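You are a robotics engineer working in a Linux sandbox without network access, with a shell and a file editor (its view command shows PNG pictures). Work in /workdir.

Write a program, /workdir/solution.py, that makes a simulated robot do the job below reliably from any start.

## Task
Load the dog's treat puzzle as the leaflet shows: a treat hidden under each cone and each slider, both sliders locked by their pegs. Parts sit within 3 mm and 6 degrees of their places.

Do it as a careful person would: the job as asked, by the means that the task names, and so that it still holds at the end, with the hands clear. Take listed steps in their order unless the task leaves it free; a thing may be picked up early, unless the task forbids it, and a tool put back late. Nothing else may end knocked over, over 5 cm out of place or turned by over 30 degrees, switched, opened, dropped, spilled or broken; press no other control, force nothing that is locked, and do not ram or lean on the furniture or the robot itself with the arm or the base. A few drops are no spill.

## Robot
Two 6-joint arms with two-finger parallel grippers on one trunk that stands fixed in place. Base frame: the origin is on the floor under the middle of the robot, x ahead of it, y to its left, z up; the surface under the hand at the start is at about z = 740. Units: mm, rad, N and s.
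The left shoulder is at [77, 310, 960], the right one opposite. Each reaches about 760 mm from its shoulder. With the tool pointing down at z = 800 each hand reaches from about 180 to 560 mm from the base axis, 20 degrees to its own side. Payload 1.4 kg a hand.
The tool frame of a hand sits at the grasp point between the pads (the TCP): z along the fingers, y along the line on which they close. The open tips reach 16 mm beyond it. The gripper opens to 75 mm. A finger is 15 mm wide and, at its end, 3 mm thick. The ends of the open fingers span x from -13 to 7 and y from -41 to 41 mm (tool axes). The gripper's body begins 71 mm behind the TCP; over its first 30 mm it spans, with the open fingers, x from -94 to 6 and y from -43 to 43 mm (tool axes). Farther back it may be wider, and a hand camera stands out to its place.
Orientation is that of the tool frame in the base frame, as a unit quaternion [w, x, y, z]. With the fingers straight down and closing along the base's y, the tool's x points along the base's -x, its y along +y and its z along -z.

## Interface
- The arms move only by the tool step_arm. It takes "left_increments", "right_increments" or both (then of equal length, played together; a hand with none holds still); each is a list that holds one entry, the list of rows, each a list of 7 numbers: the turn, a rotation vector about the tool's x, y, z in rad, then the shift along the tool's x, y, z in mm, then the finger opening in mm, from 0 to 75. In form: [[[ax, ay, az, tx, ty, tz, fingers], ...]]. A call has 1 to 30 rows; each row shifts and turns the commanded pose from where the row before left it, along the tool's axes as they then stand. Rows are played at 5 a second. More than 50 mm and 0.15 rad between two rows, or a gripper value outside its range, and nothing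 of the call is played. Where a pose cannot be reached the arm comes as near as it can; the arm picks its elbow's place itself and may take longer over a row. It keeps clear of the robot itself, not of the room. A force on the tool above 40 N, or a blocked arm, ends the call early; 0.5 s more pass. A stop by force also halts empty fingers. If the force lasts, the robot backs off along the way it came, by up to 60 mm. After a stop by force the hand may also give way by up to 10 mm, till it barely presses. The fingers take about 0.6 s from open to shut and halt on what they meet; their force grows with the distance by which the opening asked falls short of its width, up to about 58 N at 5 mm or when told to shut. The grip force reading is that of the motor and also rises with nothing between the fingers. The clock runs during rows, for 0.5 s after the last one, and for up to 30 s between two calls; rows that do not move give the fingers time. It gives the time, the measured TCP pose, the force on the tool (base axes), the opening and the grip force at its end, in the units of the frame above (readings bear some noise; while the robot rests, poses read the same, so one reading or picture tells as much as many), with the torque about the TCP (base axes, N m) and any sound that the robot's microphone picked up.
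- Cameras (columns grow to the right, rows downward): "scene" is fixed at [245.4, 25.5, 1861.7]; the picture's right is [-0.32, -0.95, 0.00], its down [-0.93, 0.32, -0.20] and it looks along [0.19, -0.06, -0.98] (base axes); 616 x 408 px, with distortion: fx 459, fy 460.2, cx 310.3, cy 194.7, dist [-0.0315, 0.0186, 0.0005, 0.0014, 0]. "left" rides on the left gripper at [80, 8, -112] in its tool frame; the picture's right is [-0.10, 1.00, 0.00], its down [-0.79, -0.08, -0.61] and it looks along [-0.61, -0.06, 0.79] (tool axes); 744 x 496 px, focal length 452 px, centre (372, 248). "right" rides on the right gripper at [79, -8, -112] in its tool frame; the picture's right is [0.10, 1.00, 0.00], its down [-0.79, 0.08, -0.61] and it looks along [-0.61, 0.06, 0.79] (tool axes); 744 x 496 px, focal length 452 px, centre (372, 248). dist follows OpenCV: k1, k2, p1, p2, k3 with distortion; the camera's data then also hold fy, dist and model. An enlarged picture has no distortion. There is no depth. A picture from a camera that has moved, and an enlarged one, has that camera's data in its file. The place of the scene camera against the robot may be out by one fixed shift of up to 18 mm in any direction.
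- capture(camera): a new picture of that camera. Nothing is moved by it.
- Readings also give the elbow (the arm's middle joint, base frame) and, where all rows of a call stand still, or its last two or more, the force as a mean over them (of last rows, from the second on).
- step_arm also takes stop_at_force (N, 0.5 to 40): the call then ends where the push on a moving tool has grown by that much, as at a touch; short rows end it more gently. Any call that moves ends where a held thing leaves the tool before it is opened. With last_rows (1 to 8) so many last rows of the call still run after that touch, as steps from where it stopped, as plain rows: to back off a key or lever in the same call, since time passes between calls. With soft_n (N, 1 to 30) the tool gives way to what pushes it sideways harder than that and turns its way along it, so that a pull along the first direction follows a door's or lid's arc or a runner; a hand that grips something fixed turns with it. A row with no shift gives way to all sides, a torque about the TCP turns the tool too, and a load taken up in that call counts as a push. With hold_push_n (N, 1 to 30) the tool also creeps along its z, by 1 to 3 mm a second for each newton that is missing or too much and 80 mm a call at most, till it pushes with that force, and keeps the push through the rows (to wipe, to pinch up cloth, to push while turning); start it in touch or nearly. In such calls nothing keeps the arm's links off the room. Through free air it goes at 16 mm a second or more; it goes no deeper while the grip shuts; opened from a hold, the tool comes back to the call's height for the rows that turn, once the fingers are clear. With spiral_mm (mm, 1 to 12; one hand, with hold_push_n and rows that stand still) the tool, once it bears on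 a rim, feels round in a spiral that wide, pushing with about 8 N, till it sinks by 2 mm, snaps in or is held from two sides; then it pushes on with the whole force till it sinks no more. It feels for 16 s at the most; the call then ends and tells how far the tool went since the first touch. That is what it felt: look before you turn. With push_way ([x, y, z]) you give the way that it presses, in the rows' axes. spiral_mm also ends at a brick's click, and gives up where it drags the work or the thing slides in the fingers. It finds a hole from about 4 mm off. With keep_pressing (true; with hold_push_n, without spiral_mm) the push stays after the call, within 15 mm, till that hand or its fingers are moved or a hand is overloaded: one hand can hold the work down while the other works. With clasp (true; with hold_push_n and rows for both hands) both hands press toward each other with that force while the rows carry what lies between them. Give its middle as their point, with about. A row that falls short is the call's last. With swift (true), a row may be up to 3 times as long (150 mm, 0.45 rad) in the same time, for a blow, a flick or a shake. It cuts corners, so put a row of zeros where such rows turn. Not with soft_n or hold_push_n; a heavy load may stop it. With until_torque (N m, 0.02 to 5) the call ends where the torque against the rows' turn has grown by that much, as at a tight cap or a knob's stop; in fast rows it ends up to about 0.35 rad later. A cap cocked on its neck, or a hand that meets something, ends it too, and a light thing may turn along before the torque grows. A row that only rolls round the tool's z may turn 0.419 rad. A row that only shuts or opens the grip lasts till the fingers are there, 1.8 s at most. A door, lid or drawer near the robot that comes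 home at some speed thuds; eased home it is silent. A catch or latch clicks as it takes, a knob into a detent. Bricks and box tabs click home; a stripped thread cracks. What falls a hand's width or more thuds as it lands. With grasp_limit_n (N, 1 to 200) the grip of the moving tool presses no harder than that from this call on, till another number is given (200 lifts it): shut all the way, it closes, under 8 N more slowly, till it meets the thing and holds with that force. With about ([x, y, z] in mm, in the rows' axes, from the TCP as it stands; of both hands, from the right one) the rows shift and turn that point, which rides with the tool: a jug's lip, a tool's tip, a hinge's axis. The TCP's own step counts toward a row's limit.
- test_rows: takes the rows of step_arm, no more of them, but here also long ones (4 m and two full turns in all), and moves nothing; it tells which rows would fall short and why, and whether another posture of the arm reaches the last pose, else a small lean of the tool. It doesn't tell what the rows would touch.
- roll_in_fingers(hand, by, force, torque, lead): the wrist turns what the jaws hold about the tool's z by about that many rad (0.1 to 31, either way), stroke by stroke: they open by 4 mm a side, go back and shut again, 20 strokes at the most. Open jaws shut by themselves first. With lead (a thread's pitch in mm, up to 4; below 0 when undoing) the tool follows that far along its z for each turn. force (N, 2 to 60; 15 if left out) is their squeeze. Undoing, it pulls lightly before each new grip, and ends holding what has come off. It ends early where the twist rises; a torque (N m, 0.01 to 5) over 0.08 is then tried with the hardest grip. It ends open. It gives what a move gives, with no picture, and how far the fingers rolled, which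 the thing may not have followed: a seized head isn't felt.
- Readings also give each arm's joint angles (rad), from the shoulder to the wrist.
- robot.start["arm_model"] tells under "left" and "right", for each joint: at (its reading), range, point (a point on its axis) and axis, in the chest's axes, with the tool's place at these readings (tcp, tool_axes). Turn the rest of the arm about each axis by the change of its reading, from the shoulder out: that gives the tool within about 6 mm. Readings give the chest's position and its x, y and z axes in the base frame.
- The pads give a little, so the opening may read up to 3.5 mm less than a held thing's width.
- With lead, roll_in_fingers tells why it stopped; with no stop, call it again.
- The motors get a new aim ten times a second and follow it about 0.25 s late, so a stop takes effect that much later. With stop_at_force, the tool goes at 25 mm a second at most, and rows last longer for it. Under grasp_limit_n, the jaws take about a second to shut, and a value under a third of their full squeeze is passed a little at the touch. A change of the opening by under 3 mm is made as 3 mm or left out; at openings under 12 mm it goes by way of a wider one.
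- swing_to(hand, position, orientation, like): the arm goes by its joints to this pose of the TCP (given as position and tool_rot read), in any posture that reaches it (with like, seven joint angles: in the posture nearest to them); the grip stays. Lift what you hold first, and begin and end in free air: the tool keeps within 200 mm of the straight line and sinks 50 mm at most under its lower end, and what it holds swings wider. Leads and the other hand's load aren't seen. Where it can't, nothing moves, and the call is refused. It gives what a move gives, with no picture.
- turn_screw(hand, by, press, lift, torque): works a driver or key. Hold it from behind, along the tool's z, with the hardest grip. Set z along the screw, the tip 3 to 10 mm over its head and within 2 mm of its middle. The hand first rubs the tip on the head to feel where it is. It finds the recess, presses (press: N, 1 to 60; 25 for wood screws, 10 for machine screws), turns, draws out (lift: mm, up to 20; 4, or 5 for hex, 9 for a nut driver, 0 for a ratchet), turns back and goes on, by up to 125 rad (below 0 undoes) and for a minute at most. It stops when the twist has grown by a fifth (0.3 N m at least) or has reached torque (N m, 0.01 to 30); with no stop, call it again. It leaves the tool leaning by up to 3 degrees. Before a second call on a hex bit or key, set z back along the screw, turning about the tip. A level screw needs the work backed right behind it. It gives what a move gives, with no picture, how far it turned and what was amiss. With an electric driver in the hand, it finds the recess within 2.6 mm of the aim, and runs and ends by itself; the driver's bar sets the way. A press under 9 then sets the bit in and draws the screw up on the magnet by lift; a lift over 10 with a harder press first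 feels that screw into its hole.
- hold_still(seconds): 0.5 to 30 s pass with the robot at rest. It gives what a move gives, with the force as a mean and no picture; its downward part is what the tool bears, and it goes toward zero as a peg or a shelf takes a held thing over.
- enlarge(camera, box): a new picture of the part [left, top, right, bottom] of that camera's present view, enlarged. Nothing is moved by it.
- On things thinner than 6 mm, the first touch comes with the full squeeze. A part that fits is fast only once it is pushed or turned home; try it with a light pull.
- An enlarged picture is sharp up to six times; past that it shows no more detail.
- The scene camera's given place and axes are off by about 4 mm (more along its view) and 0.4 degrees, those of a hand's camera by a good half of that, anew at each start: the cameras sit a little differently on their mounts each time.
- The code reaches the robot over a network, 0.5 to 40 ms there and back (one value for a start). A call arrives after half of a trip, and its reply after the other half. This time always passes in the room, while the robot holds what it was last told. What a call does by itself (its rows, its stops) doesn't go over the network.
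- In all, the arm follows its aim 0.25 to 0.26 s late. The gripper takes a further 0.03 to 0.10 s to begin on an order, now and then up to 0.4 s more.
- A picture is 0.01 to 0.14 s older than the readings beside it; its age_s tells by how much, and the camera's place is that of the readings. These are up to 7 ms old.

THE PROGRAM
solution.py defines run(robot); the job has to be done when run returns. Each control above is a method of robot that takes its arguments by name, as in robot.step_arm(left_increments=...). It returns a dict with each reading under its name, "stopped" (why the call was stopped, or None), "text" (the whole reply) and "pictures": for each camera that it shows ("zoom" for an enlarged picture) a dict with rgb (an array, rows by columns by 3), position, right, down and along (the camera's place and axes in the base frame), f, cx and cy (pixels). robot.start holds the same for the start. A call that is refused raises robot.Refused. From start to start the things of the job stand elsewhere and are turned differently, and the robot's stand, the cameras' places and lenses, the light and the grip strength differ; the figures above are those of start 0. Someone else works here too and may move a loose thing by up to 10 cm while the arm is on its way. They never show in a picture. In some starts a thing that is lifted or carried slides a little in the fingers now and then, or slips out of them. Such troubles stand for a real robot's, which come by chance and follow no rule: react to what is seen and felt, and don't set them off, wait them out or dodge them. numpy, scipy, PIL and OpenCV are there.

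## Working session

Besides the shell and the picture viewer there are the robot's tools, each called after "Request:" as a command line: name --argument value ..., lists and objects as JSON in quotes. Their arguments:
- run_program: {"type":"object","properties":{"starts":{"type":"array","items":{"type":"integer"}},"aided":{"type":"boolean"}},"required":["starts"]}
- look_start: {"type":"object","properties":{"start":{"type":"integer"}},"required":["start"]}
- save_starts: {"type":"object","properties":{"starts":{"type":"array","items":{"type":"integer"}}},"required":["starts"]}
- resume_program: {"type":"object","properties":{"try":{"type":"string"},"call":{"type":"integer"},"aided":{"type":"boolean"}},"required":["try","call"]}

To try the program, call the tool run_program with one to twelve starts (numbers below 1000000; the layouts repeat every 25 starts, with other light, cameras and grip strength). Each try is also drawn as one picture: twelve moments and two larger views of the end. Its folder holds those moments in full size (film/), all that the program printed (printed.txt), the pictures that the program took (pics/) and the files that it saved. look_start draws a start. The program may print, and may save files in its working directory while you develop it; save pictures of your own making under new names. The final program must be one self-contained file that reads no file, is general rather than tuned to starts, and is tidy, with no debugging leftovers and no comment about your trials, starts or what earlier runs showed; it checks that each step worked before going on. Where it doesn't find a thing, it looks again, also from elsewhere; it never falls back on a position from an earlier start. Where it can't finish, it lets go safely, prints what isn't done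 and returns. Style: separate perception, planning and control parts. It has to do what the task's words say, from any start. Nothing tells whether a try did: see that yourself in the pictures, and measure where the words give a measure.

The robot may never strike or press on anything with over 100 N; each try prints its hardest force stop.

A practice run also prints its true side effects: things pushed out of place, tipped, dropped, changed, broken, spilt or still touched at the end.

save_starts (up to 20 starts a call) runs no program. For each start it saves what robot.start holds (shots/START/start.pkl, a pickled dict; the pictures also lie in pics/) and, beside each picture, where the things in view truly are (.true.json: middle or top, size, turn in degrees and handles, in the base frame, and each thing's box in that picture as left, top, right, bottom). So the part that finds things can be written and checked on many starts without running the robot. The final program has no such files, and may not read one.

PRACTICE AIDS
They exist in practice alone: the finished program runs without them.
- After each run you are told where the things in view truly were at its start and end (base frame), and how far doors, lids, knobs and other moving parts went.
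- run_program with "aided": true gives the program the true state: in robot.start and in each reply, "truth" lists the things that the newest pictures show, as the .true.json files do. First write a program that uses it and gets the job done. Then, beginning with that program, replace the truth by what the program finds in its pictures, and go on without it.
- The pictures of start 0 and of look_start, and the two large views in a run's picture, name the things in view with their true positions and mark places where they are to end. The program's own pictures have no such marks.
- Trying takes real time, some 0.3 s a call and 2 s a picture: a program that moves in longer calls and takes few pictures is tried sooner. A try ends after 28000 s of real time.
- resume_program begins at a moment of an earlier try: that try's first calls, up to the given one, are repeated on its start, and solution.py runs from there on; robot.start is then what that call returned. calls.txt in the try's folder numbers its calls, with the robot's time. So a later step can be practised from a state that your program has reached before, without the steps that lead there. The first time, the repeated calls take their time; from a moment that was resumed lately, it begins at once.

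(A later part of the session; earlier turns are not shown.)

```bash
cd /workdir/dev; cat src/40_planning.py
```

```text
# ---------------------------------------------------------------- planning

TILTS, AZIMUTHS = np.radians(np.arange(-35, 61, 5)), np.radians(np.arange(0, 360, 10))
ALL_TILTS = np.radians(np.arange(-85, 141, 5))
GRIP_POINT = np.array([-1.5, 0.0, 7.0])
EASY_ROOM = np.array([0.5, 0.5, 0.9, 0.6, 0.7, 0.6])
LEAST_ROOM = np.array([0.1, 0.1, 0.42, 0.14, 0.12, 0.06])
RELEASE_SLACK = 5.0
LOOK_BACK = 40.0
DETOUR_COST = 1.2
AIMED_FIT = 2.2


class World:
    """What stands where: the loose things, and for each filled slot its part's pose on the board.

    `hidden` tells which of the table's `spots` the scene camera cannot see.
    """

    def __init__(self, table):
        self.table, self.board, self.leaflet = table, None, None
        self.loose, self.placed = [], {}
        self.spots = apply(table, grid(range(180, 830, 30), range(-540, 541, 30), [8]))
        self.hidden = np.zeros(len(self.spots), bool)

    def vacant(self, shape):
        return [slot for slot in SLOTS if slot.shape is shape and slot not in self.placed]

    def missing(self, shape):
        return len(self.vacant(shape)) > sum(thing.shape is shape for thing in self.loose)

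    def add(self, things):
        """Takes in those of these things that are not known yet."""
        self.loose += [thing for thing in things if all(length((thing.pose - other.pose)[:2, 3]) > 22
                                                        for other in self.parts() if other.shape is thing.shape)]

    def offset(self, slot):
        return (self.placed[slot] - slot.home)[:2, 3]

    def askew(self, shape):
        return [slot for slot in self.placed if slot.shape is shape and length(self.offset(slot)) > AIMED_FIT]

    def parts(self, without=None):
        """All parts but one loose thing or the part in one slot."""
        return [thing for thing in self.loose if thing is not without] + [
            Thing(slot.shape, self.board @ place) for slot, place in self.placed.items() if slot is not without]

    def mask_surroundings(self, view, margin):
        """Marks in a view the platform, the leaflet, and all that is beside the table."""
        pixels = np.stack(np.meshgrid(*map(np.arange, view.size)), -1)
        view.covered |= ~over_table(self.table, view.at_height(pixels, TABLE + 20))
        for solid, pose in ((PLATFORM, np.eye(4)), (LEAFLET, self.leaflet)):
            if pose is not None:
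                view.covered |= grown(view.silhouette(solid.pieces, pose), margin)

    def find_loose(self, view, shapes, margin):
        """The parts of these shapes that show in a view, other than those in their slots."""
        self.mask_surroundings(view, margin)
        view.board = self.board
        for slot, place in self.placed.items():
            view.covered |= grown(view.silhouette(slot.shape.pieces, self.board @ place), margin)
        return [thing for shape in shapes for thing in find_things(view, shape)]

    def clearance(self, points, without=None, board=True):
        """For each set of points, the least distance from the things on and around the table."""
        solids = [(PLATFORM, np.eye(4)), (RAILING, self.table), (LEAFLET, self.leaflet),
                  (BOARD.block, self.board if board else None)]
        solids += [(thing.shape, thing.pose) for thing in self.parts(without)]
        distance = np.full(points.shape[:-1], 60.0)
        for solid, pose in solids:
            if pose is not None:
                corners = apply(pose, np.vstack(solid.pieces))
                near = np.all((points > corners.min(0) - 60) & (points < corners.max(0) + 60), -1)
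                distance[near] = np.minimum(distance[near], solid.distance(apply(inverse(pose), points[near])))
        return distance.min(-1)

    def bare(self, spots):
        return over_table(self.table, spots, 40) & (self.clearance(spots[:, None]) > 45) & (spots[:, 0] < 640)


@dataclass
class Transfer:
    """One pick and place; the part goes into the slot, or with no slot onto the table at the spot."""
    cost: float
    hand: str
    thing: Thing
    grip: np.ndarray
    slot: Slot = None
    spot: np.ndarray = None


def look_pose(tools):
    """From where the hand looks at a part before it moves in to grip it."""
    return raised(tools @ moved(0, 0, -LOOK_BACK), 12)


def pick_opening(thing):
    return thing.shape.width + (9 if thing.on_board else 20)


def grips_on(shape, tilts=TILTS):
    """Tool poses in the part's frame, by tilt and azimuth."""
    tilt = tilts[:, None]
    height = shape.tip_height + 9 * np.cos(tilt) + np.where(tilt > 0, 7, -5) * np.sin(tilt)
    return moved(0, 0, height) @ pointing(AZIMUTHS, tilt) @ moved(*-GRIP_POINT)


def spins(shape):
    """The turns about its own axis that leave a part looking the same."""
    return np.array([0, np.pi]) if shape is SLIDER else AZIMUTHS


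def over_spins(shape, costs):
    """For each grip, the least cost over the turns that leave the part looking the same."""
    steps = np.rint(spins(shape) / AZIMUTHS[1]).astype(int)
    return np.min([np.roll(costs, step, -1) for step in steps], 0)


def finger_lift(tools, opening=TREAT.width + RELEASE_SLACK):
    """How far above these poses, given in the board's frame, the fingers have to stay at this opening."""
    points = apply(tools, finger_points(opening, (0, 2, 4, 6, 8, 10, 12, 15, 19, 25, 35)))
    return np.maximum((BOARD.surface(points, 1.2) + 1.2 - points[..., 2]).max(-1), 0)


def varied(tools, merit, count):
    """Poses of high merit that differ from each other, the best first."""
    chosen = []
    for _ in range(count):
        chosen.append(tools[merit.argmax()])
        apart = length(tools[:, :3, 3] - chosen[-1][:3, 3]) / 90, length(tools[:, :3, 1] - chosen[-1][:3, 1]) / 0.6
        merit = merit * (1 - 0.7 * np.exp(-np.hypot(*apart) ** 2))
    return chosen


class Planner:
    """Chooses parts, hands, grips and paths, and shuns the hands and tool poses listed in `mishaps`."""

    def __init__(self, world, calibration):
        self.world, self.calibration = world, calibration
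        self.mishaps = []

    def strain(self, hand, tools):
        """Grows as the joints near their limits or the elbow straightens; infinite beyond reach."""
        room = self.calibration.room(hand, self.calibration.read_joints(hand, tools))
        return np.where(np.all(room > LEAST_ROOM, -1), 4 * np.sum(np.maximum(1 - room / EASY_ROOM, 0) ** 2, -1), np.inf)

    def effort(self, hand, tools, opening, without=None, at_board=False):
        """The cost of working at these tool poses: joint strain, tilt, and nearness to other things."""
        cost = self.strain(hand, tools) + 0.3 * self.strain(hand, raised(tools, 35))
        usable = np.isfinite(cost) & (tools[..., 2, 2] < -0.3) & (np.abs(tools[..., 2, 1]) < 0.5)
        cost[~usable], tools = np.inf, tools[usable]
        body, tips = apply(tools, body_points(hand, opening)), apply(tools, tip_points(opening))
        room = np.min([self.world.clearance(body, without), body[..., 2].min(-1) - TABLE,
                       self.world.clearance(tips, without, board=not at_board)], 0)
        cost[usable] += np.where((room > 3) & (tips[..., 2].min(-1) > TABLE + 1.5),
                                 2 * np.maximum(1 - room / 20, 0) ** 2, np.inf)
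        cost[usable] += 0.6 * (tool_tilt(tools) - 0.25) ** 2 + 8 * tools[:, 2, 1] ** 2
        for other, pose in self.mishaps:
            alike = (other == hand) * np.exp((np.sum(tools[:, :3, :3] * pose[:3, :3], (1, 2)) - 3) / 0.3)
            cost[usable] += (0.1 + 0.6 * alike) * np.exp(-(length(tools[:, :2, 3] - pose[:2, 3]) / 70) ** 2)
        return cost

    def blindness(self, tools, point, without, board):
        """The cost of other things standing between the hand's camera and a point."""
        rays = ((tools @ CAMERA)[..., None, :3, 3] - point) * np.linspace(0.2, 1, 10)[:, None]
        return 3 * np.clip(1 - self.world.clearance(point + rays, without, board) / 20, 0, 1.5) ** 2

    def pick_costs(self, hand, thing, grips):
        tools, opening = thing.pose @ grips, pick_opening(thing)
        cost = np.maximum(self.effort(hand, tools, opening, thing, thing.on_board),
                          self.effort(hand, look_pose(tools), opening, thing) - 1)
        usable = np.isfinite(cost)
        cost[usable] += self.blindness(look_pose(tools[usable]), apply(thing.pose, [8 * UP])[0], thing, not thing.on_board)
        if thing.on_board:
            cost[usable] += np.where(finger_lift(inverse(self.world.board) @ tools[usable], opening) > 1, np.inf, 0)
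        return cost

    def slot_costs(self, hand, slot, grips):
        """The cost of putting a part into a slot with these grips; a flat view of the board counts against them."""
        board, opening = self.world.board, slot.shape.width + 2 * RELEASE_SLACK
        flat_view = 12 * np.maximum(tool_tilt(grips) - 0.52, 0) ** 2
        if slot.shape is TREAT:
            lift = finger_lift(slot.home @ grips)
            return flat_view + 0.06 * lift + self.effort(hand, board @ raised(slot.home @ grips, lift), opening, None, True)
        places = (slot.entry, slot.home) if slot.shape is SLIDER else (slot.home,)
        cost = np.max([self.effort(hand, board @ place @ grips, opening, None, True) for place in places], 0)
        rim = apply(board, [(*slot.entry[:2, 3], slot.rim)])[0]
        return (cost + flat_view + 0.3 * self.blindness(board @ slot.entry @ grips, rim, None, False)
                + np.where(finger_lift(slot.home @ grips, opening) > 0.5, np.inf, 0))

    def free_spots(self, count, without=None):
        """Places on the table with room around them, the best first."""
        spots = grid(np.arange(270, 520, 30), np.arange(-330, 200, 30), [TABLE + 5])
        room = np.minimum(self.world.clearance(spots[:, None] + circle(45, 0, 8), without), 45)
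        reach = np.max([length(spots[:, :2] - shoulder(hand)[:2]) for hand in SIDE], 0)
        merit, chosen = np.where(room > 8, room - np.maximum(reach - 420, 0) / 4, -np.inf), []
        while len(chosen) < count and np.isfinite(merit.max()):
            chosen.append(spots[merit.argmax()])
            merit[length(spots - chosen[-1]) < 80] = -np.inf
        return [on_table(x, y, 0) for x, y, _ in chosen]

    def next_transfer(self, shape):
        """The first move of the cheapest way to bring loose parts of this shape into their slots."""
        things = [thing for thing in self.world.loose if thing.shape is shape]
        slots = self.world.vacant(shape)
        grips, spots = grips_on(shape), self.free_spots(3)
        picks = {(hand, thing): self.pick_costs(hand, thing, grips) for hand in SIDE for thing in things}
        ends = {(hand, slot): over_spins(shape, self.slot_costs(hand, slot, grips)) for hand in SIDE for slot in slots}
        stops = [{hand: self.pick_costs(hand, Thing(shape, spot), grips) for hand in SIDE} for spot in spots]
        options = {}
        for thing, slot in itertools.product(things, slots):
            ways = [self._cheapest(picks[hand, thing] + ends[hand, slot], hand, thing, grips, slot=slot) for hand in SIDE]
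            for (spot, stop), step in itertools.product(zip(spots, stops), range(18 if shape is SLIDER else 1)):
                stop = {hand: np.roll(costs, -step, -1) for hand, costs in stop.items()}
                onward = DETOUR_COST + min((stop[hand] + ends[hand, slot]).min() for hand in SIDE)
                ways += [self._cheapest(picks[hand, thing] + over_spins(shape, stop[hand]) + onward, hand, thing, grips,
                                        spot=spot @ turned(Z, AZIMUTHS[step])) for hand in SIDE]
            options[thing, slot] = min(ways, key=lambda way: way.cost)
        if not options:
            raise Setback(f"no loose {shape.name} is to be seen")
        costs = np.array([[min(options[thing, slot].cost, 100) for slot in slots] for thing in things])
        best = min((options[things[i], slots[j]] for i, j in zip(*linear_sum_assignment(costs))), key=lambda way: way.cost)
        if not np.isfinite(best.cost):
            raise Setback(f"no {shape.name} is within reach")
        return best

    def righting(self, thing):
        """A transfer that stands a fallen part up on the table, or else lays it where that can be done."""
        shape, grips = thing.shape, grips_on(thing.shape, ALL_TILTS)
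        leans = np.abs(ALL_TILTS[:, None] - ALL_TILTS)
        fingers = apply(grips, finger_points(shape.width + 1, range(0, 72, 4)))
        grips = np.where(shape.distance(fingers).min(-1)[..., None, None] > 0, grips, np.nan)
        picks, ways = {hand: self.pick_costs(hand, thing, grips) for hand in SIDE}, []
        for spot in self.free_spots(3, thing):
            uprights = {hand: self.effort(hand, spot @ grips, shape.width + 2 * RELEASE_SLACK, thing) for hand in SIDE}
            stand = {hand: np.min(costs.min(1) + np.where(leans < shape.safe_lean, 4 * leans ** 2, np.inf), 1)[:, None]
                     for hand, costs in uprights.items()}
            ways += [self._cheapest(picks[hand] + stand[hand], hand, thing, grips, spot=spot) for hand in SIDE]
            for lying in spot @ shape.toppled(shape.fallen, 8):
                there = {hand: self.pick_costs(hand, Thing(shape, lying), grips) for hand in SIDE}
                onward = 2 * DETOUR_COST + min((there[hand] + stand[hand]).min() for hand in SIDE)
                ways += [self._cheapest(picks[hand] + over_spins(shape, there[hand]) + onward, hand, thing, grips, spot=lying)
                         for hand in SIDE]
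        best = min(ways, key=lambda way: way.cost, default=None)
        if best is None or not np.isfinite(best.cost):
            raise Setback(f"the fallen {shape.name} cannot be gripped")
        return best

    def landing(self, hand, held, spot):
        """The cost and the tool pose of letting a held part go so that it comes to rest at the spot."""
        shape, upright = held.shape, lean(spot) < 0.1
        turns = AZIMUTHS if upright else spins(shape)
        leans = np.linspace(-1, 1, 11) * shape.safe_lean * upright
        tools = (spot @ turned(Z, turns) @ inverse(held.pose))[:, None] @ turned(Y, leans)
        tools = shape.grounded(tools @ held.pose, TABLE) @ inverse(held.pose)
        costs = self.effort(hand, tools, shape.width + 2 * RELEASE_SLACK) + 4 * leans ** 2
        costs += (shape is SLIDER) * 3 * np.abs(np.sin(turns))[:, None]
        return costs.min(), tools[np.unravel_index(costs.argmin(), costs.shape)]

    def doubtful(self, thing):
        """Whether a thing needs a close look before it is reached for."""
        troubled = any(length(pose[:2, 3] - thing.middle[:2]) < 70 for _, pose in self.mishaps)
        return not thing.upright or thing.on_board or troubled

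    @staticmethod
    def _cheapest(costs, hand, thing, grips, **target):
        index = np.unravel_index(costs.argmin(), costs.shape)
        return Transfer(costs[index], hand, thing, grips[index], **target)

    def stroking(self, slot):
        """A hand, and its pose about the point of touch, for stroking a treat across its well."""
        touches = pointing(AZIMUTHS, np.radians([[17], [24], [31], [38], [45]])) @ moved(-5.5, 0, -TIP)
        start = moved(*slot.home[:3, 3] + TREAT.height * UP)
        ends = [moved(*unit(self.world.offset(slot)) * mm, 0) @ start @ touches for mm in (9, -6)]
        lift = np.maximum(*(finger_lift(end, 0) for end in ends))
        costs = np.array([0.4 * lift + self.effort(hand, self.world.board @ start @ touches, 0, slot, True) for hand in SIDE])
        return self._best_hand(costs, touches, slot)

    def sliding(self, slot):
        """A hand and a grip for sliding home a slider that is already in its channel."""
        grips, places = grips_on(SLIDER), (self.world.placed[slot], slot.home)
        tools = [self.world.board @ moved(*place[:3, 3]) @ grips for place in places]
        costs = np.max([[self.effort(hand, tool, SLIDER.width + 14, slot, True) for hand in SIDE] for tool in tools], 0)
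        return self._best_hand(costs, grips, slot)

    @staticmethod
    def _best_hand(costs, tools, slot):
        hand, *index = np.unravel_index(costs.argmin(), costs.shape)
        if not np.isfinite(costs.min()):
            raise Setback(f"the {slot.name} is out of reach")
        return list(SIDE)[hand], tools[tuple(index)]

    def best_spin(self, costs, shape):
        if not np.isfinite(costs.min()):
            raise Setback(f"the {shape.name} cannot be put there as it is held")
        return turned(Z, spins(shape)[costs.argmin()])

    def route(self, hand, start, goal, points):
        """Joint readings from one tool pose up, across and down to another, clear of everything; or None."""
        to_joints = partial(self.calibration.read_joints, hand)
        ends = np.minimum(self.calibration.room(hand, to_joints(np.array([start, goal]))).min(0), EASY_ROOM)
        best = -np.inf, None
        for lift, swing in itertools.product((0, 20, 40, 65, 95, 130), (False, True)):
            height = min(start[2, 3], goal[2, 3]) + lift
            tops = [raised(pose, max(height - pose[2, 3], 0)) for pose in (start, goal)]
            across = np.linspace(*to_joints(np.array(tops)), 30) if swing else to_joints(straight(*tops, 30))
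            room = self.calibration.room(hand, across)
            poses = self.calibration.true_pose(hand, across)
            reach = length(poses[:, :2, 3] - shoulder(hand)[:2])
            if (np.all(room > np.minimum(EASY_ROOM / 2, ends) - 0.1 * np.maximum(ends, 0.1))
                    and reach.min() > min(reach[0], reach[-1], 260) - 15):
                gap = self.world.clearance(apply(poses, points)).min()
                if gap > best[0] + 2:
                    best = gap, np.vstack([to_joints(straight(start, tops[0])), across, to_joints(straight(tops[1], goal))])
                if gap > 18:
                    break
        return best[1] if best[0] > 4 else None

    def onward(self, hand, held):
        """The best slot or, failing that, spot on the table for a part that is already in the fingers."""
        grips = turned(Z, spins(held.shape)) @ inverse(held.pose)
        ways = [Transfer(self.slot_costs(hand, slot, grips).min(), hand, held, None, slot=slot)
                for slot in self.world.vacant(held.shape)]
        ways += [Transfer(DETOUR_COST + 1 + self.landing(hand, held, spot)[0], hand, held, None, spot=spot)
                 for spot in self.free_spots(8)]
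        return min(ways, key=lambda way: way.cost)

    def out_of_the_way(self, hand, tools, eye):
        """Those of these tool poses that are safe, first the ones in which the arm hides least from the eye."""
        *_, elbow, wrist, tool = link_poses(hand, self.calibration.true_joints(hand, tools))
        body = apply(tools, body_points(hand, WIDE_OPEN))
        forearm = np.linspace(elbow[:, :3, 3], wrist[:, :3, 3], 12, axis=1)
        points = np.concatenate([forearm, body[:, ::3]], 1)
        shadows = eye + (points - eye) * ((TABLE - eye[2]) / (points[..., 2:] - eye[2]))
        hiding = 1.0 * over_table(self.world.table, shadows, 30)
        if self.world.board is not None:
            hiding += 3 * (length(shadows - self.world.board[:3, 3]) < 230)
        costs = hiding.mean(1) + 0.1 * self.strain(hand, tools) + np.where(self.world.clearance(body) > 30, 0, np.inf)
        return tools[np.argsort(costs)][:np.isfinite(costs).sum()]

    def parking_poses(self, hand, eye):
        """Poses at the robot's side, well above the table."""
        swing, reach = grid(SIDE[hand] * np.radians([15, 30, 45, 60, 75, 90]), (230, 260)).T
        tools = moved(*shoulder(hand)[:2], 990) @ turned(Z, swing) @ moved(reach, 0, 0) @ pointing(0, 0)
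        return self.out_of_the_way(hand, tools, eye)

    def waiting_poses(self, hand, tool, eye):
        """Poses low over bare table, for a hand that holds a part and keeps it leaning as it does."""
        x, y, yaw = grid(range(280, 470, 60), SIDE[hand] * np.arange(140, 500, 60), AZIMUTHS[::3]).T
        tools = moved(x, y, TABLE + 95) @ turned(Z, yaw) @ moved(*-tool[:3, 3]) @ tool
        below = np.column_stack([x, y, np.full(len(x), TABLE)])
        usable = over_table(self.world.table, below, 110) & (self.world.clearance(below[:, None]) > 35)
        return self.out_of_the_way(hand, tools[usable], eye)

    def lookouts(self, hand):
        """Tool poses well above the table that the hand reaches easily, and where its camera then is."""
        swing, reach, height, yaw, tilt = grid(np.arange(-1.2, 1.3, 0.24), range(260, 560, 58), (125, 160),
                                               (-0.5, 0, 0.5), np.arange(0, 1.1, 0.25)).T
        tools = moved(*shoulder(hand)[:2], TABLE) @ turned(Z, swing) @ moved(reach, 0, height) @ pointing(yaw, tilt)
        tools = tools[(tools[:, 0, 3] > 280) & (np.abs(tools[:, 1, 3] + 90) < 430)]
        tools = tools[self.effort(hand, tools, WIDE_OPEN) < 1.0]
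        return tools, (tools @ CAMERA)[:, :3, 3]

    def plain_views(self, hand):
        """Tool poses in which the hand's camera sees the open fingertips against the bare table."""
        tools, eyes = self.lookouts(hand)
        rays = apply(tools, grid((-2, 13), (-46, -30, 30, 46), [TIP])) - eyes[:, None]
        behind = np.concatenate([eyes[:, None] + rays * (TABLE + z - eyes[:, None, 2:]) / rays[..., 2:] for z in (5, 30)], 1)
        merit = np.minimum(self.world.clearance(behind), 40) * over_table(self.world.table, behind, 90).all(1)
        return varied(tools, merit * (1 - self.effort(hand, tools, WIDE_OPEN) / 4), 4)

    def board_views(self, hand):
        """Tool poses from which the hand's camera sees much of the board."""
        tools, eyes = self.lookouts(hand)
        share = in_sight(apply(inverse(tools), apply(self.world.board, BOARD.points[::8]))).mean(1)
        rays = eyes - apply(self.world.board, [BOARD.TOP * UP])
        return varied(tools, share * unit(rays)[:, 2] / np.maximum(length(rays), 300), 6)

    def close_look(self, thing):
        """A hand and a tool pose from which its camera has a near, steep and free view of a thing."""
        options = []
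        for hand in SIDE:
            tools, eyes = self.lookouts(hand)
            shown = in_sight(apply(inverse(tools), thing.middle + circle(45, 0, 8))).mean(1)
            hindered = self.blindness(tools, thing.middle, thing, not thing.on_board) + self.effort(hand, tools, WIDE_OPEN)
            merit = shown ** 3 * unit(eyes - thing.middle)[:, 2] / length(eyes - thing.middle) / (1 + hindered)
            options.append((merit.max(), hand, tools[merit.argmax()]))
        return max(options, key=lambda option: option[0])[1:]

    def search_views(self, count):
        """Hands and tool poses that look over the table between them, first where the scene camera cannot."""
        options, seen, spots = [], [], self.world.spots
        for hand in SIDE:
            tools, eyes = self.lookouts(hand)
            options += [(hand, tool) for tool in tools]
            seen.append(in_sight(apply(inverse(tools), spots)) & (unit(eyes[:, None] - spots)[..., 2] > 0.6))
        seen = np.vstack(seen)
        worth = np.where(self.world.hidden, 5.0, 1.0) * (self.world.clearance(spots[:, None]) > 5)
        for _ in range(count):
            best = np.argmax(seen @ worth)
            worth[seen[best]] /= 8
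            yield options[best]
```

```bash
cd /workdir/dev; cat src/50_arm.py src/60_skills.py
```

```text
# ---------------------------------------------------------------- control: one arm

LAST_ROOM = np.array([0.02, 0.02, 0.28, 0.02, 0.02, 0.02])


class Arm:
    """Moves one arm to true poses and looks through its camera."""

    def __init__(self, robot, hand, calibration):
        self.robot, self.hand, self.calibration = robot, hand, calibration
        self.reply = robot.start
        self.command = self.reading
        self.opening = WIDE_OPEN
        self.picture = robot.start["pictures"][hand]
        self.mount = inverse(self.reading) @ camera_pose(self.picture)
        self.whites = []

    def read(self, name):
        return self.reply[f"{self.hand}_{name}"]

    @property
    def reading(self):
        pose = moved(*self.read("position"))
        pose[:3, :3] = Rotation.from_quat(np.roll(self.read("tool_rot"), -1)).as_matrix()
        return pose

    @property
    def joints(self):
        return joint_angles(self.hand, self.reading)

    @property
    def pose(self):
        return self.calibration.true_pose(self.hand, self.joints)

    def play(self, commands, **options):
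        """Plays one row for each commanded pose."""
        for first in range(0, len(commands), 30):
            rows = []
            for command in commands[first:first + 30]:
                step = inverse(self.command) @ command
                row = [*Rotation.from_matrix(step[:3, :3]).as_rotvec(), *step[:3, 3], self.opening]
                rows.append([float(value) for value in row])
                self.command = command
            try:
                self.reply = self.robot.step_arm(**{f"{self.hand}_increments": [rows]}, **options)
                trouble = self.reply["stopped"] or next((name for name in self.reply if "out of reach" in name), None)
            except self.robot.Refused as refusal:
                trouble = str(refusal)
            if trouble:
                self.command = self.reading
                raise Setback(f"the {self.hand} arm's move ended early ({trouble})")

    def resync(self):
        """In free air: takes up half of the drift between the supposed command and the reading."""
        self.command = nudged(self.command, change_between(self.command, self.reading) / 2)

    def relax(self):
        """Takes the command back to where the tool has come to rest."""
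        self.play(list(straight(self.command, self.reading, 4)[1:]))

    def sweep(self, shift):
        """Shifts the command slowly from where it is, so that a push against something is kept."""
        self.play(list(straight(self.command, moved(*shift) @ self.command, int(length(shift)) + 2)[1:]))

    def stir(self, radius):
        """Takes the command slowly round a level circle and back, keeping the push."""
        ring = circle(radius, 0, 16)
        shifts = np.vstack([ring[0] / 2, ring, ring[0], ring[0] / 2, np.zeros((2, 3))])
        self.play(list(moved(*shifts.T) @ self.command))

    def wait(self, rows=2, **options):
        self.play([self.command] * rows, **options)

    def set_opening(self, opening, **options):
        self.opening = float(opening)
        self.wait(3, **options)

    def follow(self, path, stride=25.0, rest=0, **options):
        """Goes along a path of joint readings, more slowly where the elbow is nearly straight."""
        poses = tool_pose(self.hand, path)
        stretch = 1 / np.sin(np.maximum(path[:, 2] - ELBOW_KINK, 0.1) / 2)
        turns = Rotation.from_matrix(np.swapaxes(poses[1:, :3, :3], 1, 2) @ poses[:-1, :3, :3]).magnitude()
        effort = np.max([length(np.diff(poses[:, :3, 3], axis=0)) / stride, turns / 0.09,
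                         np.abs(np.diff(path, axis=0)).max(1) / 0.11, np.abs(np.diff(stretch)) / 0.15], 0)
        effort = np.concatenate([[0], np.cumsum(effort + 1e-9)])
        count = int(effort[-1]) + 1
        marks = np.append(np.arange(0.5, count), [count] * (1 + rest)) * effort[-1] / count
        rows = np.stack([np.interp(marks, effort, column) for column in path.T], 1)
        self.play(list(tool_pose(self.hand, rows)), **options)

    def move(self, goal, stride=10.0, rest=1, **options):
        """Goes straight to a true pose."""
        if not self.reaches(goal):
            raise Setback(f"the {self.hand} arm does not reach there")
        self.follow(self.calibration.read_joints(self.hand, straight(self.pose, goal)), stride, rest, **options)

    def reaches(self, goal):
        here, there = self.calibration.room(self.hand, self.calibration.read_joints(self.hand, np.array([self.pose, goal])))
        return np.all(there > np.minimum(LAST_ROOM, here - 0.01))

    def rise(self, height, stride=6.0, rest=1):
        """Goes up; where the arm cannot go straight up, it gives way to the side as little as it has to."""
        shifts = np.vstack([circle(0, height, 1)] + [circle(share * height, height, 12) for share in (0.2, 0.5, 1)])
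        goals = moved(*shifts.T) @ self.pose
        self.move(next(filter(self.reaches, goals), goals[0]), stride, rest)

    def view(self, picture):
        pose = self.pose @ self.mount
        view = View(picture, pose, np.median(self.whites, 0) if self.whites else np.ones(3))
        fingers = [np.vstack([finger_corners(self.read("width"), side, depth) for depth in (0, 70)]) for side in (1, -1)]
        body = grid([-94, 8], [-70, 70], [-52, -70])
        view.covered = grown(view.silhouette(fingers + [body], self.pose), int(view.focal / 110))
        return view

    def look(self, bare=None):
        """A new view; given a test for spots of bare table, the white balance is learnt from it."""
        picture = self.robot.capture(camera=self.hand)["pictures"][self.hand]
        white = table_white(picture, self.pose @ self.mount, bare) if bare else None
        if white is not None:
            self.whites.append(white)
        return self.view(picture)

    def look_closely(self, points):
        """An enlarged view that holds these points."""
        lens = Lens(self.picture, self.pose @ self.mount)
        return self.view(enlarged(self.robot, self.hand, lens, points))


# ---------------------------------------------------------------- control: picking and placing

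GENTLE, FIRM = 3, 20
SLIPS = np.array([moved(*GRIP_POINT + depth * CAMERA[:3, 2]) @ turned(Y, turn) @ moved(*-GRIP_POINT)
                  for depth, turn in grid((-7, 0, 7), np.radians(np.arange(-48, 49, 8)))])


class Handler:
    """Picks parts up and puts them down with one arm.

    `held` is the part in the fingers, in the tool frame, and `board` the board's pose as this hand last saw it.
    """

    def __init__(self, arm, world, planner):
        self.arm, self.hand, self.world, self.planner = arm, arm.hand, world, planner
        self.held = self.board = None

    def travel(self, *goals, rest=4):
        """Goes to the first of these poses to which there is a clear way."""
        arm = self.arm
        points = [body_points(self.hand, arm.read("width")), tip_points(arm.read("width"))]
        if self.held:
            points.append(apply(self.held.pose, self.held.shape.corners[::3]))
        for goal in goals:
            path = self.planner.route(self.hand, arm.pose, goal, np.vstack(points))
            if path is not None:
                arm.follow(path, rest=rest)
                arm.resync()
                return
        raise Setback(f"there is no clear way for the {self.hand} hand")

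    def retreat(self):
        if self.arm.pose[2, 3] < TABLE + 90:
            self.arm.rise(35)

    def fix_mount(self):
        """Finds where the camera sits on the hand, from how it sees the fingertips."""
        arm = self.arm
        for pose in self.planner.plain_views(self.hand):
            self.travel(pose)
            arm.look(self.world.bare)
            view = arm.look_closely(apply(arm.pose, tip_points(WIDE_OPEN + 10)))
            shift = fingertip_shift(view, arm.pose, arm.read("width"))
            if shift is not None:
                arm.mount = moved(*shift) @ arm.mount
                return

    def calibrate(self):
        """Learns the arm's errors from three views of the board."""
        self.fix_mount()
        arm, wanted = self.arm, 3
        for pose in self.planner.board_views(self.hand):
            self.travel(pose, rest=6)
            view = arm.look(self.world.bare)
            with suppress(Setback):
                self.accept_board(fit_board(view, search_board(view, self.world.board), [0.04] * 3 + [15] * 3))
                arm.calibration.learn(self.hand, arm.joints, apply(self.board, BOARD.outline),
                                      apply(self.world.board, BOARD.outline), [2, 2, 0.7])
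                wanted -= 1
            if not wanted:
                return
        raise Setback(f"the {self.hand} hand does not see the board")

    def look_around(self, pose):
        """Looks for the missing parts from this tool pose."""
        self.arm.opening = WIDE_OPEN
        self.travel(pose)
        self.world.add(self.world.find_loose(self.arm.look(), filter(self.world.missing, SHAPES), 8))

    def examine(self, thing, pose):
        """Looks from this tool pose at how a thing lies, and strikes it off the list if it is not there."""
        shape, world = thing.shape, self.world
        self.arm.opening, self.board = WIDE_OPEN, world.board
        self.travel(pose, rest=6)
        seen = world.find_loose(self.close_view(thing, 4), [shape], 8)
        found = min(seen, key=lambda other: length(other.middle - thing.middle), default=None)
        if found is None or length(found.middle - thing.middle) > 40:
            world.loose.remove(thing)
            return
        turn = 0.2 if found.on_board else 0.03
        thing.pose = self.measure(found, [turn, turn, 0.2, 5, 5, 3 if found.on_board else 1.5])
        if not thing.on_board:
            thing.pose = on_table(*thing.pose[:2, 3], heading(thing.pose)) if found.upright else shape.grounded(thing.pose, TABLE)

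    def close_view(self, thing, margin=1.2):
        """An enlarged view round a thing, with the placed parts in front of it marked as covered."""
        corners = apply(thing.pose, thing.shape.corners)
        view = self.arm.look_closely(thing.middle + margin * (corners - thing.middle))
        view.board = self.board
        for slot, place in self.world.placed.items():
            other = Thing(slot.shape, self.board @ place)
            if slot.shape is not TREAT and length(other.middle - view.eye) < length(thing.middle - view.eye) - 15:
                view.covered |= grown(view.silhouette(other.shape.pieces, other.pose), 6)
        return view

    @staticmethod
    def trusted(fit, shape):
        if fit.matched < 12 or fit.share < 0.45:
            raise Setback(f"the {shape.name} is not where it should be")
        return fit.pose

    def fit(self, thing, doubt, loyalty=1.0):
        """Fits a part to an enlarged picture; the doubts are along the hand's forward, sideways and upward axes."""
        return fit_part(self.close_view(thing), thing.shape, thing.pose, stiffness_of(doubt, bearing(self.arm.pose)), loyalty)

    def measure(self, thing, doubt):
        return self.trusted(self.fit(thing, doubt), thing.shape)

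    def measure_seated(self, slot):
        """Measures where the part in a slot sits."""
        self.track_board()
        near = self.world.placed[slot]
        fit = fit_seated(self.close_view(Thing(slot.shape, self.board @ near)), slot, near)
        self.world.placed[slot] = inverse(self.board) @ self.trusted(fit, slot.shape)

    def find_board(self):
        self.accept_board(refind_board(self.arm.look(), self.world.board))

    def track_board(self):
        view = self.arm.look()
        fit = fit_board(view, self.board, [0.004] * 3 + [1.5] * 3, (8, 6, 4, 3, 2, 2))
        self.accept_board(fit if fit.share > 0.8 else best_of([fit, refind_board(view, self.world.board)]))

    def accept_board(self, fit):
        if fit.matched < 30 or fit.share < 0.5:
            raise Setback("the board is not where it should be")
        self.board = fit.pose

    def pick(self, thing, grip):
        arm, shape = self.arm, thing.shape
        arm.opening, self.board = pick_opening(thing), self.world.board
        self.travel(look_pose(thing.pose @ grip), rest=8)
        view = arm.look()
        slid = slide_onto(view, shape, thing.pose, part_mask(view, shape))
        if slid.share < (0.3 if thing.on_board else 0.5):
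            raise Setback(f"the {shape.name} is not where it should be")
        seen, turn = Thing(shape, slid.pose), 0.04 if thing.on_board else 0.012
        seen.pose = self.measure(seen, [turn, turn, 0.1, 6, 6, 4])
        arm.move(seen.pose @ grip @ moved(0, 0, -LOOK_BACK / 2), rest=4)
        arm.resync()
        seen.pose = self.measure(seen, [turn, turn, 0.05, 3, 3, 3])
        for _ in range(3):
            arm.move(seen.pose @ grip, stride=5, rest=2)
            seen.pose = self.measure(seen, [turn, turn, 0.05, 2, 2, 2])
            if length((seen.pose @ grip - arm.pose)[:3, 3]) < 1.6:
                break
        self.close_on(seen, GENTLE if shape is TREAT else FIRM)
        self.world.loose.remove(thing)
        arm.rise(25)
        self.check_held(sideways=1.5)

    def close_on(self, thing, force):
        self.arm.set_opening(0, grasp_limit_n=force)
        self.held = Thing(thing.shape, between_fingers(inverse(self.arm.pose) @ thing.pose))
        self.check_width()

    def holds(self):
        """Whether a part is in the fingers; one that has gone is forgotten."""
        if self.held and not -4.5 < self.arm.read("width") - self.held.shape.width < 2.5:
            self.held = None
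        return self.held is not None

    def check_width(self):
        name = self.held.shape.name
        if not self.holds():
            raise Setback(f"the {name} is not in the fingers")

    def check_held(self, sideways=0.3):
        """Measures how the part sits in the fingers, and seeks it all round if it does not show where it was."""
        self.check_width()
        shape, tool, doubt = self.held.shape, self.arm.pose, [0.015, 0.04, 0.05, 2, sideways, 2]
        before = Thing(shape, tool @ self.held.pose)
        fit = self.fit(before, doubt, loyalty=1.05)
        if fit.share < 0.75:
            sought = search_part(self.close_view(before, 2), shape, tool @ SLIPS @ self.held.pose,
                                 stiffness_of([0.015, 0.15, 0.05, 8, 1, 8], bearing(tool)))
            again = self.fit(Thing(shape, sought.pose), doubt)
            fit = again if again.share > fit.share + 0.08 else fit
        self.held.pose = inverse(tool) @ self.trusted(fit, shape)
        turn, shift = np.split(change_between(before.pose, fit.pose), 2)
        if length(turn) > 0.1 or length(shift) > 5:
            raise Slip(f"the {shape.name} has shifted in the fingers")

    def tool_for(self, place, height=0.0):
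        """The tool pose that brings the held part this high over a place on the board."""
        return self.board @ raised(place, height) @ inverse(self.held.pose)

    def on_board(self):
        return inverse(self.board) @ self.arm.pose @ self.held.pose

    def miss(self, place):
        """How far the held part is from a place, along the board's axes."""
        return (self.on_board() - place)[:3, 3]

    def align(self, place, tolerance):
        """Servos the held part to a place above the board."""
        for _ in range(6):
            self.arm.move(self.tool_for(place), stride=5, rest=2)
            self.arm.resync()
            self.track_board()
            self.check_held()
            if np.all(np.abs(self.miss(place)) < tolerance):
                break

    def place(self, slot):
        shape = slot.shape
        grips = turned(Z, spins(shape)) @ inverse(self.held.pose)
        spin = self.planner.best_spin(self.planner.slot_costs(self.hand, slot, grips), shape)
        entry = slot.entry @ spin
        self.board = self.world.board
        self.travel(self.tool_for(entry, 85 - entry[2, 3]), rest=6)
        self.find_board()
        self.check_held()
        self.align(raised(entry, BOARD.TOP + 7 - entry[2, 3]), (2, 2, 3))
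        if shape is TREAT:
            self.align(raised(entry, finger_lift(entry @ inverse(self.held.pose))), (0.9, 0.9, 1.5))
        else:
            self.insert(entry, slot.rim - entry[2, 3])
        self.world.placed[slot] = entry
        if shape is SLIDER:
            self.arm.set_opening(SLIDER.width + 6)
            self.held = None
            self.slide(slot)
        else:
            self.release(shape)

    def insert(self, place, depth):
        """Lowers the held part past the rim, which is this far above its place; where it catches, it is moved round."""
        tolerance = (1.5, 0.6, 2) if self.held.shape is SLIDER else (0.8, 0.8, 2)
        for radius in (2, 2.5, 3.5, 3.5):
            self.align(raised(place, depth + 3), tolerance)
            self.arm.move(self.tool_for(place, depth - 6), stride=1.5, rest=1)
            if self.miss(place)[2] > depth - 3.8:
                self.arm.stir(radius)
            if self.miss(place)[2] < depth - 2.5 and self.seat(place, depth):
                return
        raise Setback(f"the {self.held.shape.name} does not go in")

    def seat(self, place, depth):
        """Presses the held part straight down from where it is; tells whether it went in."""
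        for press in (1.5, 4.5):
            self.arm.move(raised(self.arm.pose, -self.miss(place)[2] - press), stride=1.5, rest=1)
            self.track_board()
            self.check_held()
            if not 2 < self.miss(place)[2] < depth - 4:
                break
        return self.miss(place)[2] < depth - 7

    def slide(self, slot):
        """Takes the slider between the fingers lightly and slides it under the lips, up to the channel's end."""
        arm, placed = self.arm, self.world.placed
        self.measure_seated(slot)
        outward, home = np.sign(slot.home[0, 3]), slot.home @ turned(Z, np.pi * (placed[slot][0, 0] < 0))
        try:
            self.close_on(Thing(SLIDER, self.board @ placed[slot]), GENTLE)
            for _ in range(6):
                left = self.world.offset(slot)[0] * outward
                goal = left - 24 if left > 22 else -7
                arm.move(self.tool_for(moved(outward * goal, 0, 0) @ home, -1.5), stride=3, rest=2)
                self.track_board()
                placed[slot] = moved(outward * max(self.miss(home)[0] * outward, 0), 0, 0) @ home
                if goal < 0:
                    break
            arm.relax()
        finally:
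            self.release(SLIDER)

    def reach_slider(self, slot, grip):
        """Brings the open fingers round the knob of a slider that sits in its channel."""
        arm, placed = self.arm, self.world.placed
        arm.opening = SLIDER.width + 14
        self.travel(self.world.board @ moved(*placed[slot][:3, 3] + 50 * UP) @ grip, rest=6)
        self.find_board()
        for height in (22, 0):
            self.measure_seated(slot)
            arm.move(self.board @ moved(*placed[slot][:3, 3] + height * UP) @ grip, stride=5, rest=2)

    def centre_treat(self, slot, touch):
        """Strokes a treat towards the middle of its well with the shut fingertips, which carry it a little each time."""
        arm, world = self.arm, self.world
        top = slot.home[:3, 3] + TREAT.height * UP
        arm.opening = 0.0
        self.travel(world.board @ moved(*top + 60 * UP) @ touch, rest=6)
        self.find_board()
        stroke, press, look_height = 10.0, 1.0, 8 + 70 * max(np.pi - lean(touch) - 0.3, 0)
        for _ in range(8):
            offset = np.append(world.offset(slot), 0)
            start = top + offset + unit(offset) * stroke / 2.6
            arm.move(self.board @ moved(*start + 5 * UP) @ touch, stride=6, rest=2)
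            arm.resync()
            self.track_board()
            arm.move(self.board @ moved(*start - press * UP) @ touch, stride=1.5, rest=1)
            arm.sweep(self.board[:3, :3] @ unit(offset) * -stroke)
            arm.rise(look_height, stride=4, rest=2)
            self.measure_seated(slot)
            if length(world.offset(slot)) < AIMED_FIT - 0.8:
                break
            carried = (offset[:2] - world.offset(slot)) @ unit(offset[:2])
            if carried < 0.25:
                press = min(press + 0.8, 5)
            stroke = np.clip(stroke * np.clip(length(world.offset(slot)) / max(carried, 0.1), 0.6, 1.4), 4, 16)
        arm.rise(25)

    def release(self, shape):
        self.arm.set_opening(shape.width + (1 if shape is TREAT else 2) * RELEASE_SLACK)
        self.held = None
        self.arm.rise(28, stride=5)

    def set_down(self, spot):
        shape = self.held.shape
        self.board = self.world.board
        self.travel(raised(self.landing(spot), 25))
        self.check_held()
        self.arm.move(raised(self.landing(spot), -2), stride=3, rest=2)
        self.release(shape)
        self.world.loose.append(Thing(shape, spot))

    def landing(self, spot):
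        cost, tool = self.planner.landing(self.hand, self.held, spot)
        if not np.isfinite(cost):
            raise Setback(f"the {self.held.shape.name} cannot be put down as it is held")
        return tool

    def let_go(self):
        """Lowers the held part, as it is held, onto the table below and opens the fingers."""
        arm, shape = self.arm, self.held.shape
        points = np.vstack([apply(self.held.pose, shape.corners), body_points(self.hand, WIDE_OPEN), tip_points(shape.width)])
        arm.move(raised(arm.pose, TABLE + 1 - apply(arm.pose, points)[:, 2].min()), stride=4, rest=2)
        self.release(shape)
```

```bash
cd /workdir/dev; cat src/70_job.py src/35_calibration.py
```

```text
# ---------------------------------------------------------------- control: the job

MOST_STEPS, MOST_SETBACKS, MOST_CORRECTIONS, MOST_SEARCHES = 100, 12, 4, 2
PATIENCE = 4


class Job:
    """Surveys the table and carries out one step at a time until the puzzle is loaded."""

    def __init__(self, robot):
        self.scene, self.calibration = SceneCamera(robot), Calibration()
        self.world = World(self.scene.table)
        self.planner = Planner(self.world, self.calibration)
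        self.handlers = {hand: Handler(Arm(robot, hand, self.calibration), self.world, self.planner) for hand in SIDE}
        self.parked, self.calibrated, self.corrections, self.vain_searches = set(), set(), Counter(), 0
        self.working = self.reached_for = None
        self.setbacks = []

    def use(self, hand):
        self.park(but=hand)
        self.parked.discard(hand)
        self.working = self.handlers[hand]
        return self.working

    def park(self, but=None):
        """Takes the hands out of the way; one that holds a part waits low over the table."""
        for hand in sorted(set(SIDE) - self.parked - {but}):
            handler, eye = self.handlers[hand], self.scene.pose[:3, 3]
            handler.retreat()
            if handler.holds():
                handler.travel(*self.planner.waiting_poses(hand, handler.arm.pose, eye)[:12], rest=1)
            else:
                handler.travel(*self.planner.parking_poses(hand, eye), rest=1)
                self.parked.add(hand)

    def look(self, points):
        view = self.scene.look(points)
        for hand, handler in self.handlers.items():
            view.covered |= view.silhouette(arm_pieces(hand, self.calibration.true_joints(hand, handler.arm.pose)), np.eye(4))
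        return view

    def survey(self):
        self.park()
        view = self.look(apply(self.world.table, grid((TABLE_NEAR, TABLE_FAR), (-570, 570), (0, 100))))
        self.locate_board(view)
        if self.reached_for:
            self.inspect_slots()
        self.list_things(view)

    def locate_board(self, view):
        world, leaflet = self.world, find_leaflet(view)
        world.leaflet = world.leaflet if leaflet is None else leaflet
        world.mask_surroundings(view, 1)
        fit = find_board(view, [0.005, 0.005, 0.1, 15, 15, 12 if world.board is None else 0.1])
        if fit is None:
            raise Setback("the board is not to be seen")
        if world.board is None:
            view.pose = self.scene.pose = raised(self.scene.pose, TABLE - fit.pose[2, 3])
        world.board = on_table(*fit.pose[:2, 3], heading(fit.pose))

    def inspect_slots(self):
        """Finds which slots hold their parts, and how; what is covered or out of sight counts as unchanged."""
        world = self.world
        view = self.look(apply(world.board, BOARD.block.pieces[0] * (1.08, 1.1, 1.8)))
        view.board = fit_board(view, world.board, [0.002, 0.002, 0.004, 1, 1, 0.1], (6, 4, 3, 2, 2)).pose
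        for slot in sorted(SLOTS, key=lambda slot: slot.cover is not None):
            around = apply(view.board @ world.placed.get(slot, slot.home), circle(slot.shape.radius, slot.shape.height, 8))
            if slot.cover not in world.placed and not view.lookup(view.covered, view.pixels(around), True).any():
                world.placed[slot] = find_in_slot(view, slot)
                if world.placed[slot] is None:
                    del world.placed[slot]

    def list_things(self, view):
        """Lists the loose parts; where too few show, those known from before are taken to be still there."""
        world = self.world
        before, world.loose = world.loose, world.find_loose(view, SHAPES, 2)
        world.add([thing for thing in before if thing is not self.reached_for and world.missing(thing.shape)])
        world.hidden = view.lookup(view.covered, view.pixels(world.spots), True) | ~view.shows(world.spots)

    def calibrate(self, hand):
        """Calibrates an arm against the board, which has to stay put meanwhile."""
        board = self.world.board
        self.calibration.forget(hand)
        self.use(hand).calibrate()
        self.survey()
        if length(apply(self.world.board, BOARD.outline) - apply(board, BOARD.outline)).max() < 3:
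            self.calibrated.add(hand)

    def search(self):
        """Looks over the table with the hands' cameras until no part is missing."""
        self.vain_searches += 1
        for hand, pose in self.planner.search_views(12):
            self.use(hand).look_around(pose)
            if not any(map(self.world.missing, SHAPES)):
                self.vain_searches = 0
                break

    def correct(self, slot):
        self.corrections[slot] += 1
        if slot.shape is TREAT:
            hand, touch = self.planner.stroking(slot)
            self.use(hand).centre_treat(slot, touch)
        else:
            hand, grip = self.planner.sliding(slot)
            self.use(hand).reach_slider(slot, grip)
            self.use(hand).slide(slot)

    def fetch(self, shape):
        """Brings one part of this shape on its way; those that may have fallen come first."""
        for thing in [thing for thing in self.world.loose if thing.shape is shape and self.planner.doubtful(thing)]:
            hand, pose = self.planner.close_look(thing)
            self.use(hand).examine(thing, pose)
            if thing in self.world.loose and (thing.on_board or not thing.upright):
                return self.carry_out(self.planner.righting(thing))
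        return self.carry_out(self.planner.next_transfer(shape))

    def carry_out(self, transfer):
        handler = self.use(transfer.hand)
        if not handler.held:
            self.reached_for = transfer.thing
            handler.pick(transfer.thing, transfer.grip)
        if transfer.slot:
            handler.place(transfer.slot)
        else:
            handler.set_down(transfer.spot)

    def next_step(self):
        """What is to be done next, or None."""
        for hand, handler in self.handlers.items():
            if hand not in self.calibrated:
                return partial(self.calibrate, hand)
            if handler.holds():
                return partial(self.carry_out, self.planner.onward(hand, handler.held))
        if any(map(self.world.missing, SHAPES)) and self.vain_searches < MOST_SEARCHES:
            return self.search
        for shape in SHAPES:
            for slot in self.world.askew(shape):
                if shape in (TREAT, SLIDER) and self.corrections[slot] < MOST_CORRECTIONS:
                    return partial(self.correct, slot)
            if self.world.vacant(shape):
                return partial(self.fetch, shape)
        return None

    def step(self):
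        """Looks at the scene, unless a slip is all that has happened, and does one step; tells whether there was one."""
        self.working = None
        if len(self.setbacks) >= PATIENCE:
            self.empty_hands()
        if not (self.setbacks and isinstance(self.setbacks[-1], Slip) and any(map(Handler.holds, self.handlers.values()))):
            self.survey()
        action = self.next_step()
        if action:
            action()
        return action is not None

    def empty_hands(self):
        """Puts down on bare table whatever is held."""
        self.park()
        for handler in filter(Handler.holds, self.handlers.values()):
            handler.let_go()
            self.setbacks = self.setbacks[-1:]

    def do(self):
        for _ in range(MOST_STEPS):
            try:
                if not self.step():
                    break
                self.setbacks = []
            except Setback as setback:
                print(f"Looking again: {setback}.")
                if self.working and not isinstance(setback, Slip):
                    self.planner.mishaps.append((self.working.hand, self.working.arm.pose))
                self.setbacks.append(setback)
                if len(self.setbacks) == MOST_SETBACKS:
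                    break
        self.finish()

    def finish(self):
        """Puts down whatever is still held, clears the hands and tells what is not done."""
        for action in (self.empty_hands, self.park):
            with suppress(Setback):
                action()
        undone = [f"the {slot.name} is not in its place" for slot in SLOTS
                  if slot not in self.world.placed or length(self.world.offset(slot)) > 3]
        print("Not done: " + "; ".join(undone) + "." if undone else "The puzzle is loaded.")


def run(robot):
    Job(robot).do()
# ---------------------------------------------------------------- perception: where the hands truly are

class Calibration:
    """Maps joint readings to true tool poses in the scene camera's frame, learnt from what the hand cameras see.

    Each arm has six joint offsets, a shift of its tool and a shift of its base; a last shift is shared by both.
    The offsets are taken to leave the tool's position unchanged in the middle of the arm's range.
    """
    ARM_DOUBT = np.concatenate([np.radians([0.6, 0.8, 1.0, 3.0, 2.2, 2.6]), [1.5, 1.5, 2.5], [2.5] * 3])
    DOUBT = np.concatenate([ARM_DOUBT, ARM_DOUBT, [9.0, 9.0, 2.0]])
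    MIDDLE = {hand: joint_angles(hand, moved(400, 280 * side, 860) @ pointing(0, 0)) for hand, side in SIDE.items()}

    def __init__(self):
        self.errors = np.zeros(len(self.DOUBT))
        self.sightings = {hand: [] for hand in SIDE}

    def _parts(self, hand, errors=None):
        """The shift of an arm's base, its joint offsets and the shift of its tool."""
        errors = self.errors if errors is None else errors
        offsets, tool, base = np.split(errors[:12] if hand == "left" else errors[12:24], [6, 9])
        middle = self.MIDDLE[hand]
        base = base + errors[24:] - (tool_pose(hand, middle + offsets) - tool_pose(hand, middle))[:3, 3]
        return moved(*base), offsets, moved(*tool)

    def true_pose(self, hand, q, errors=None):
        base, offsets, tool = self._parts(hand, errors)
        return base @ tool_pose(hand, q + offsets) @ tool

    def true_joints(self, hand, pose):
        base, _, tool = self._parts(hand)
        return joint_angles(hand, inverse(base) @ pose @ inverse(tool))

    def read_joints(self, hand, pose):
        """The joint readings at which the tool truly has this pose."""
        return self.true_joints(hand, pose) - self._parts(hand)[1]

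    def room(self, hand, q):
        """How far the joints are from their limits at these readings, whether the readings are right or not."""
        offsets = self._parts(hand)[1]
        return np.minimum(q + np.minimum(offsets, 0) - JOINT_LOW, JOINT_HIGH - q - np.maximum(offsets, 0))

    def forget(self, hand):
        self.sightings[hand] = []

    def learn(self, hand, q, seen, known, doubt):
        """Takes in points, as the hand saw them under the present mapping and as the scene camera knows them."""
        in_tool = apply(inverse(self.true_pose(hand, q)), seen)
        self.sightings[hand] += [np.concatenate([q, a, b, doubt]) for a, b in zip(in_tool, known)]
        tables = {name: np.array(rows) for name, rows in self.sightings.items() if rows}

        def misfit(scaled):
            gaps = [(apply(self.true_pose(name, rows[:, :6], scaled * self.DOUBT), rows[:, None, 6:9])[:, 0]
                     - rows[:, 9:12]) / rows[:, 12:] for name, rows in tables.items()]
            gaps = np.vstack(gaps).ravel()
            return np.concatenate([gaps / (1 + (gaps / 3) ** 2) ** 0.25, scaled])

        self.errors = least_squares(misfit, self.errors / self.DOUBT, max_nfev=15).x * self.DOUBT
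```

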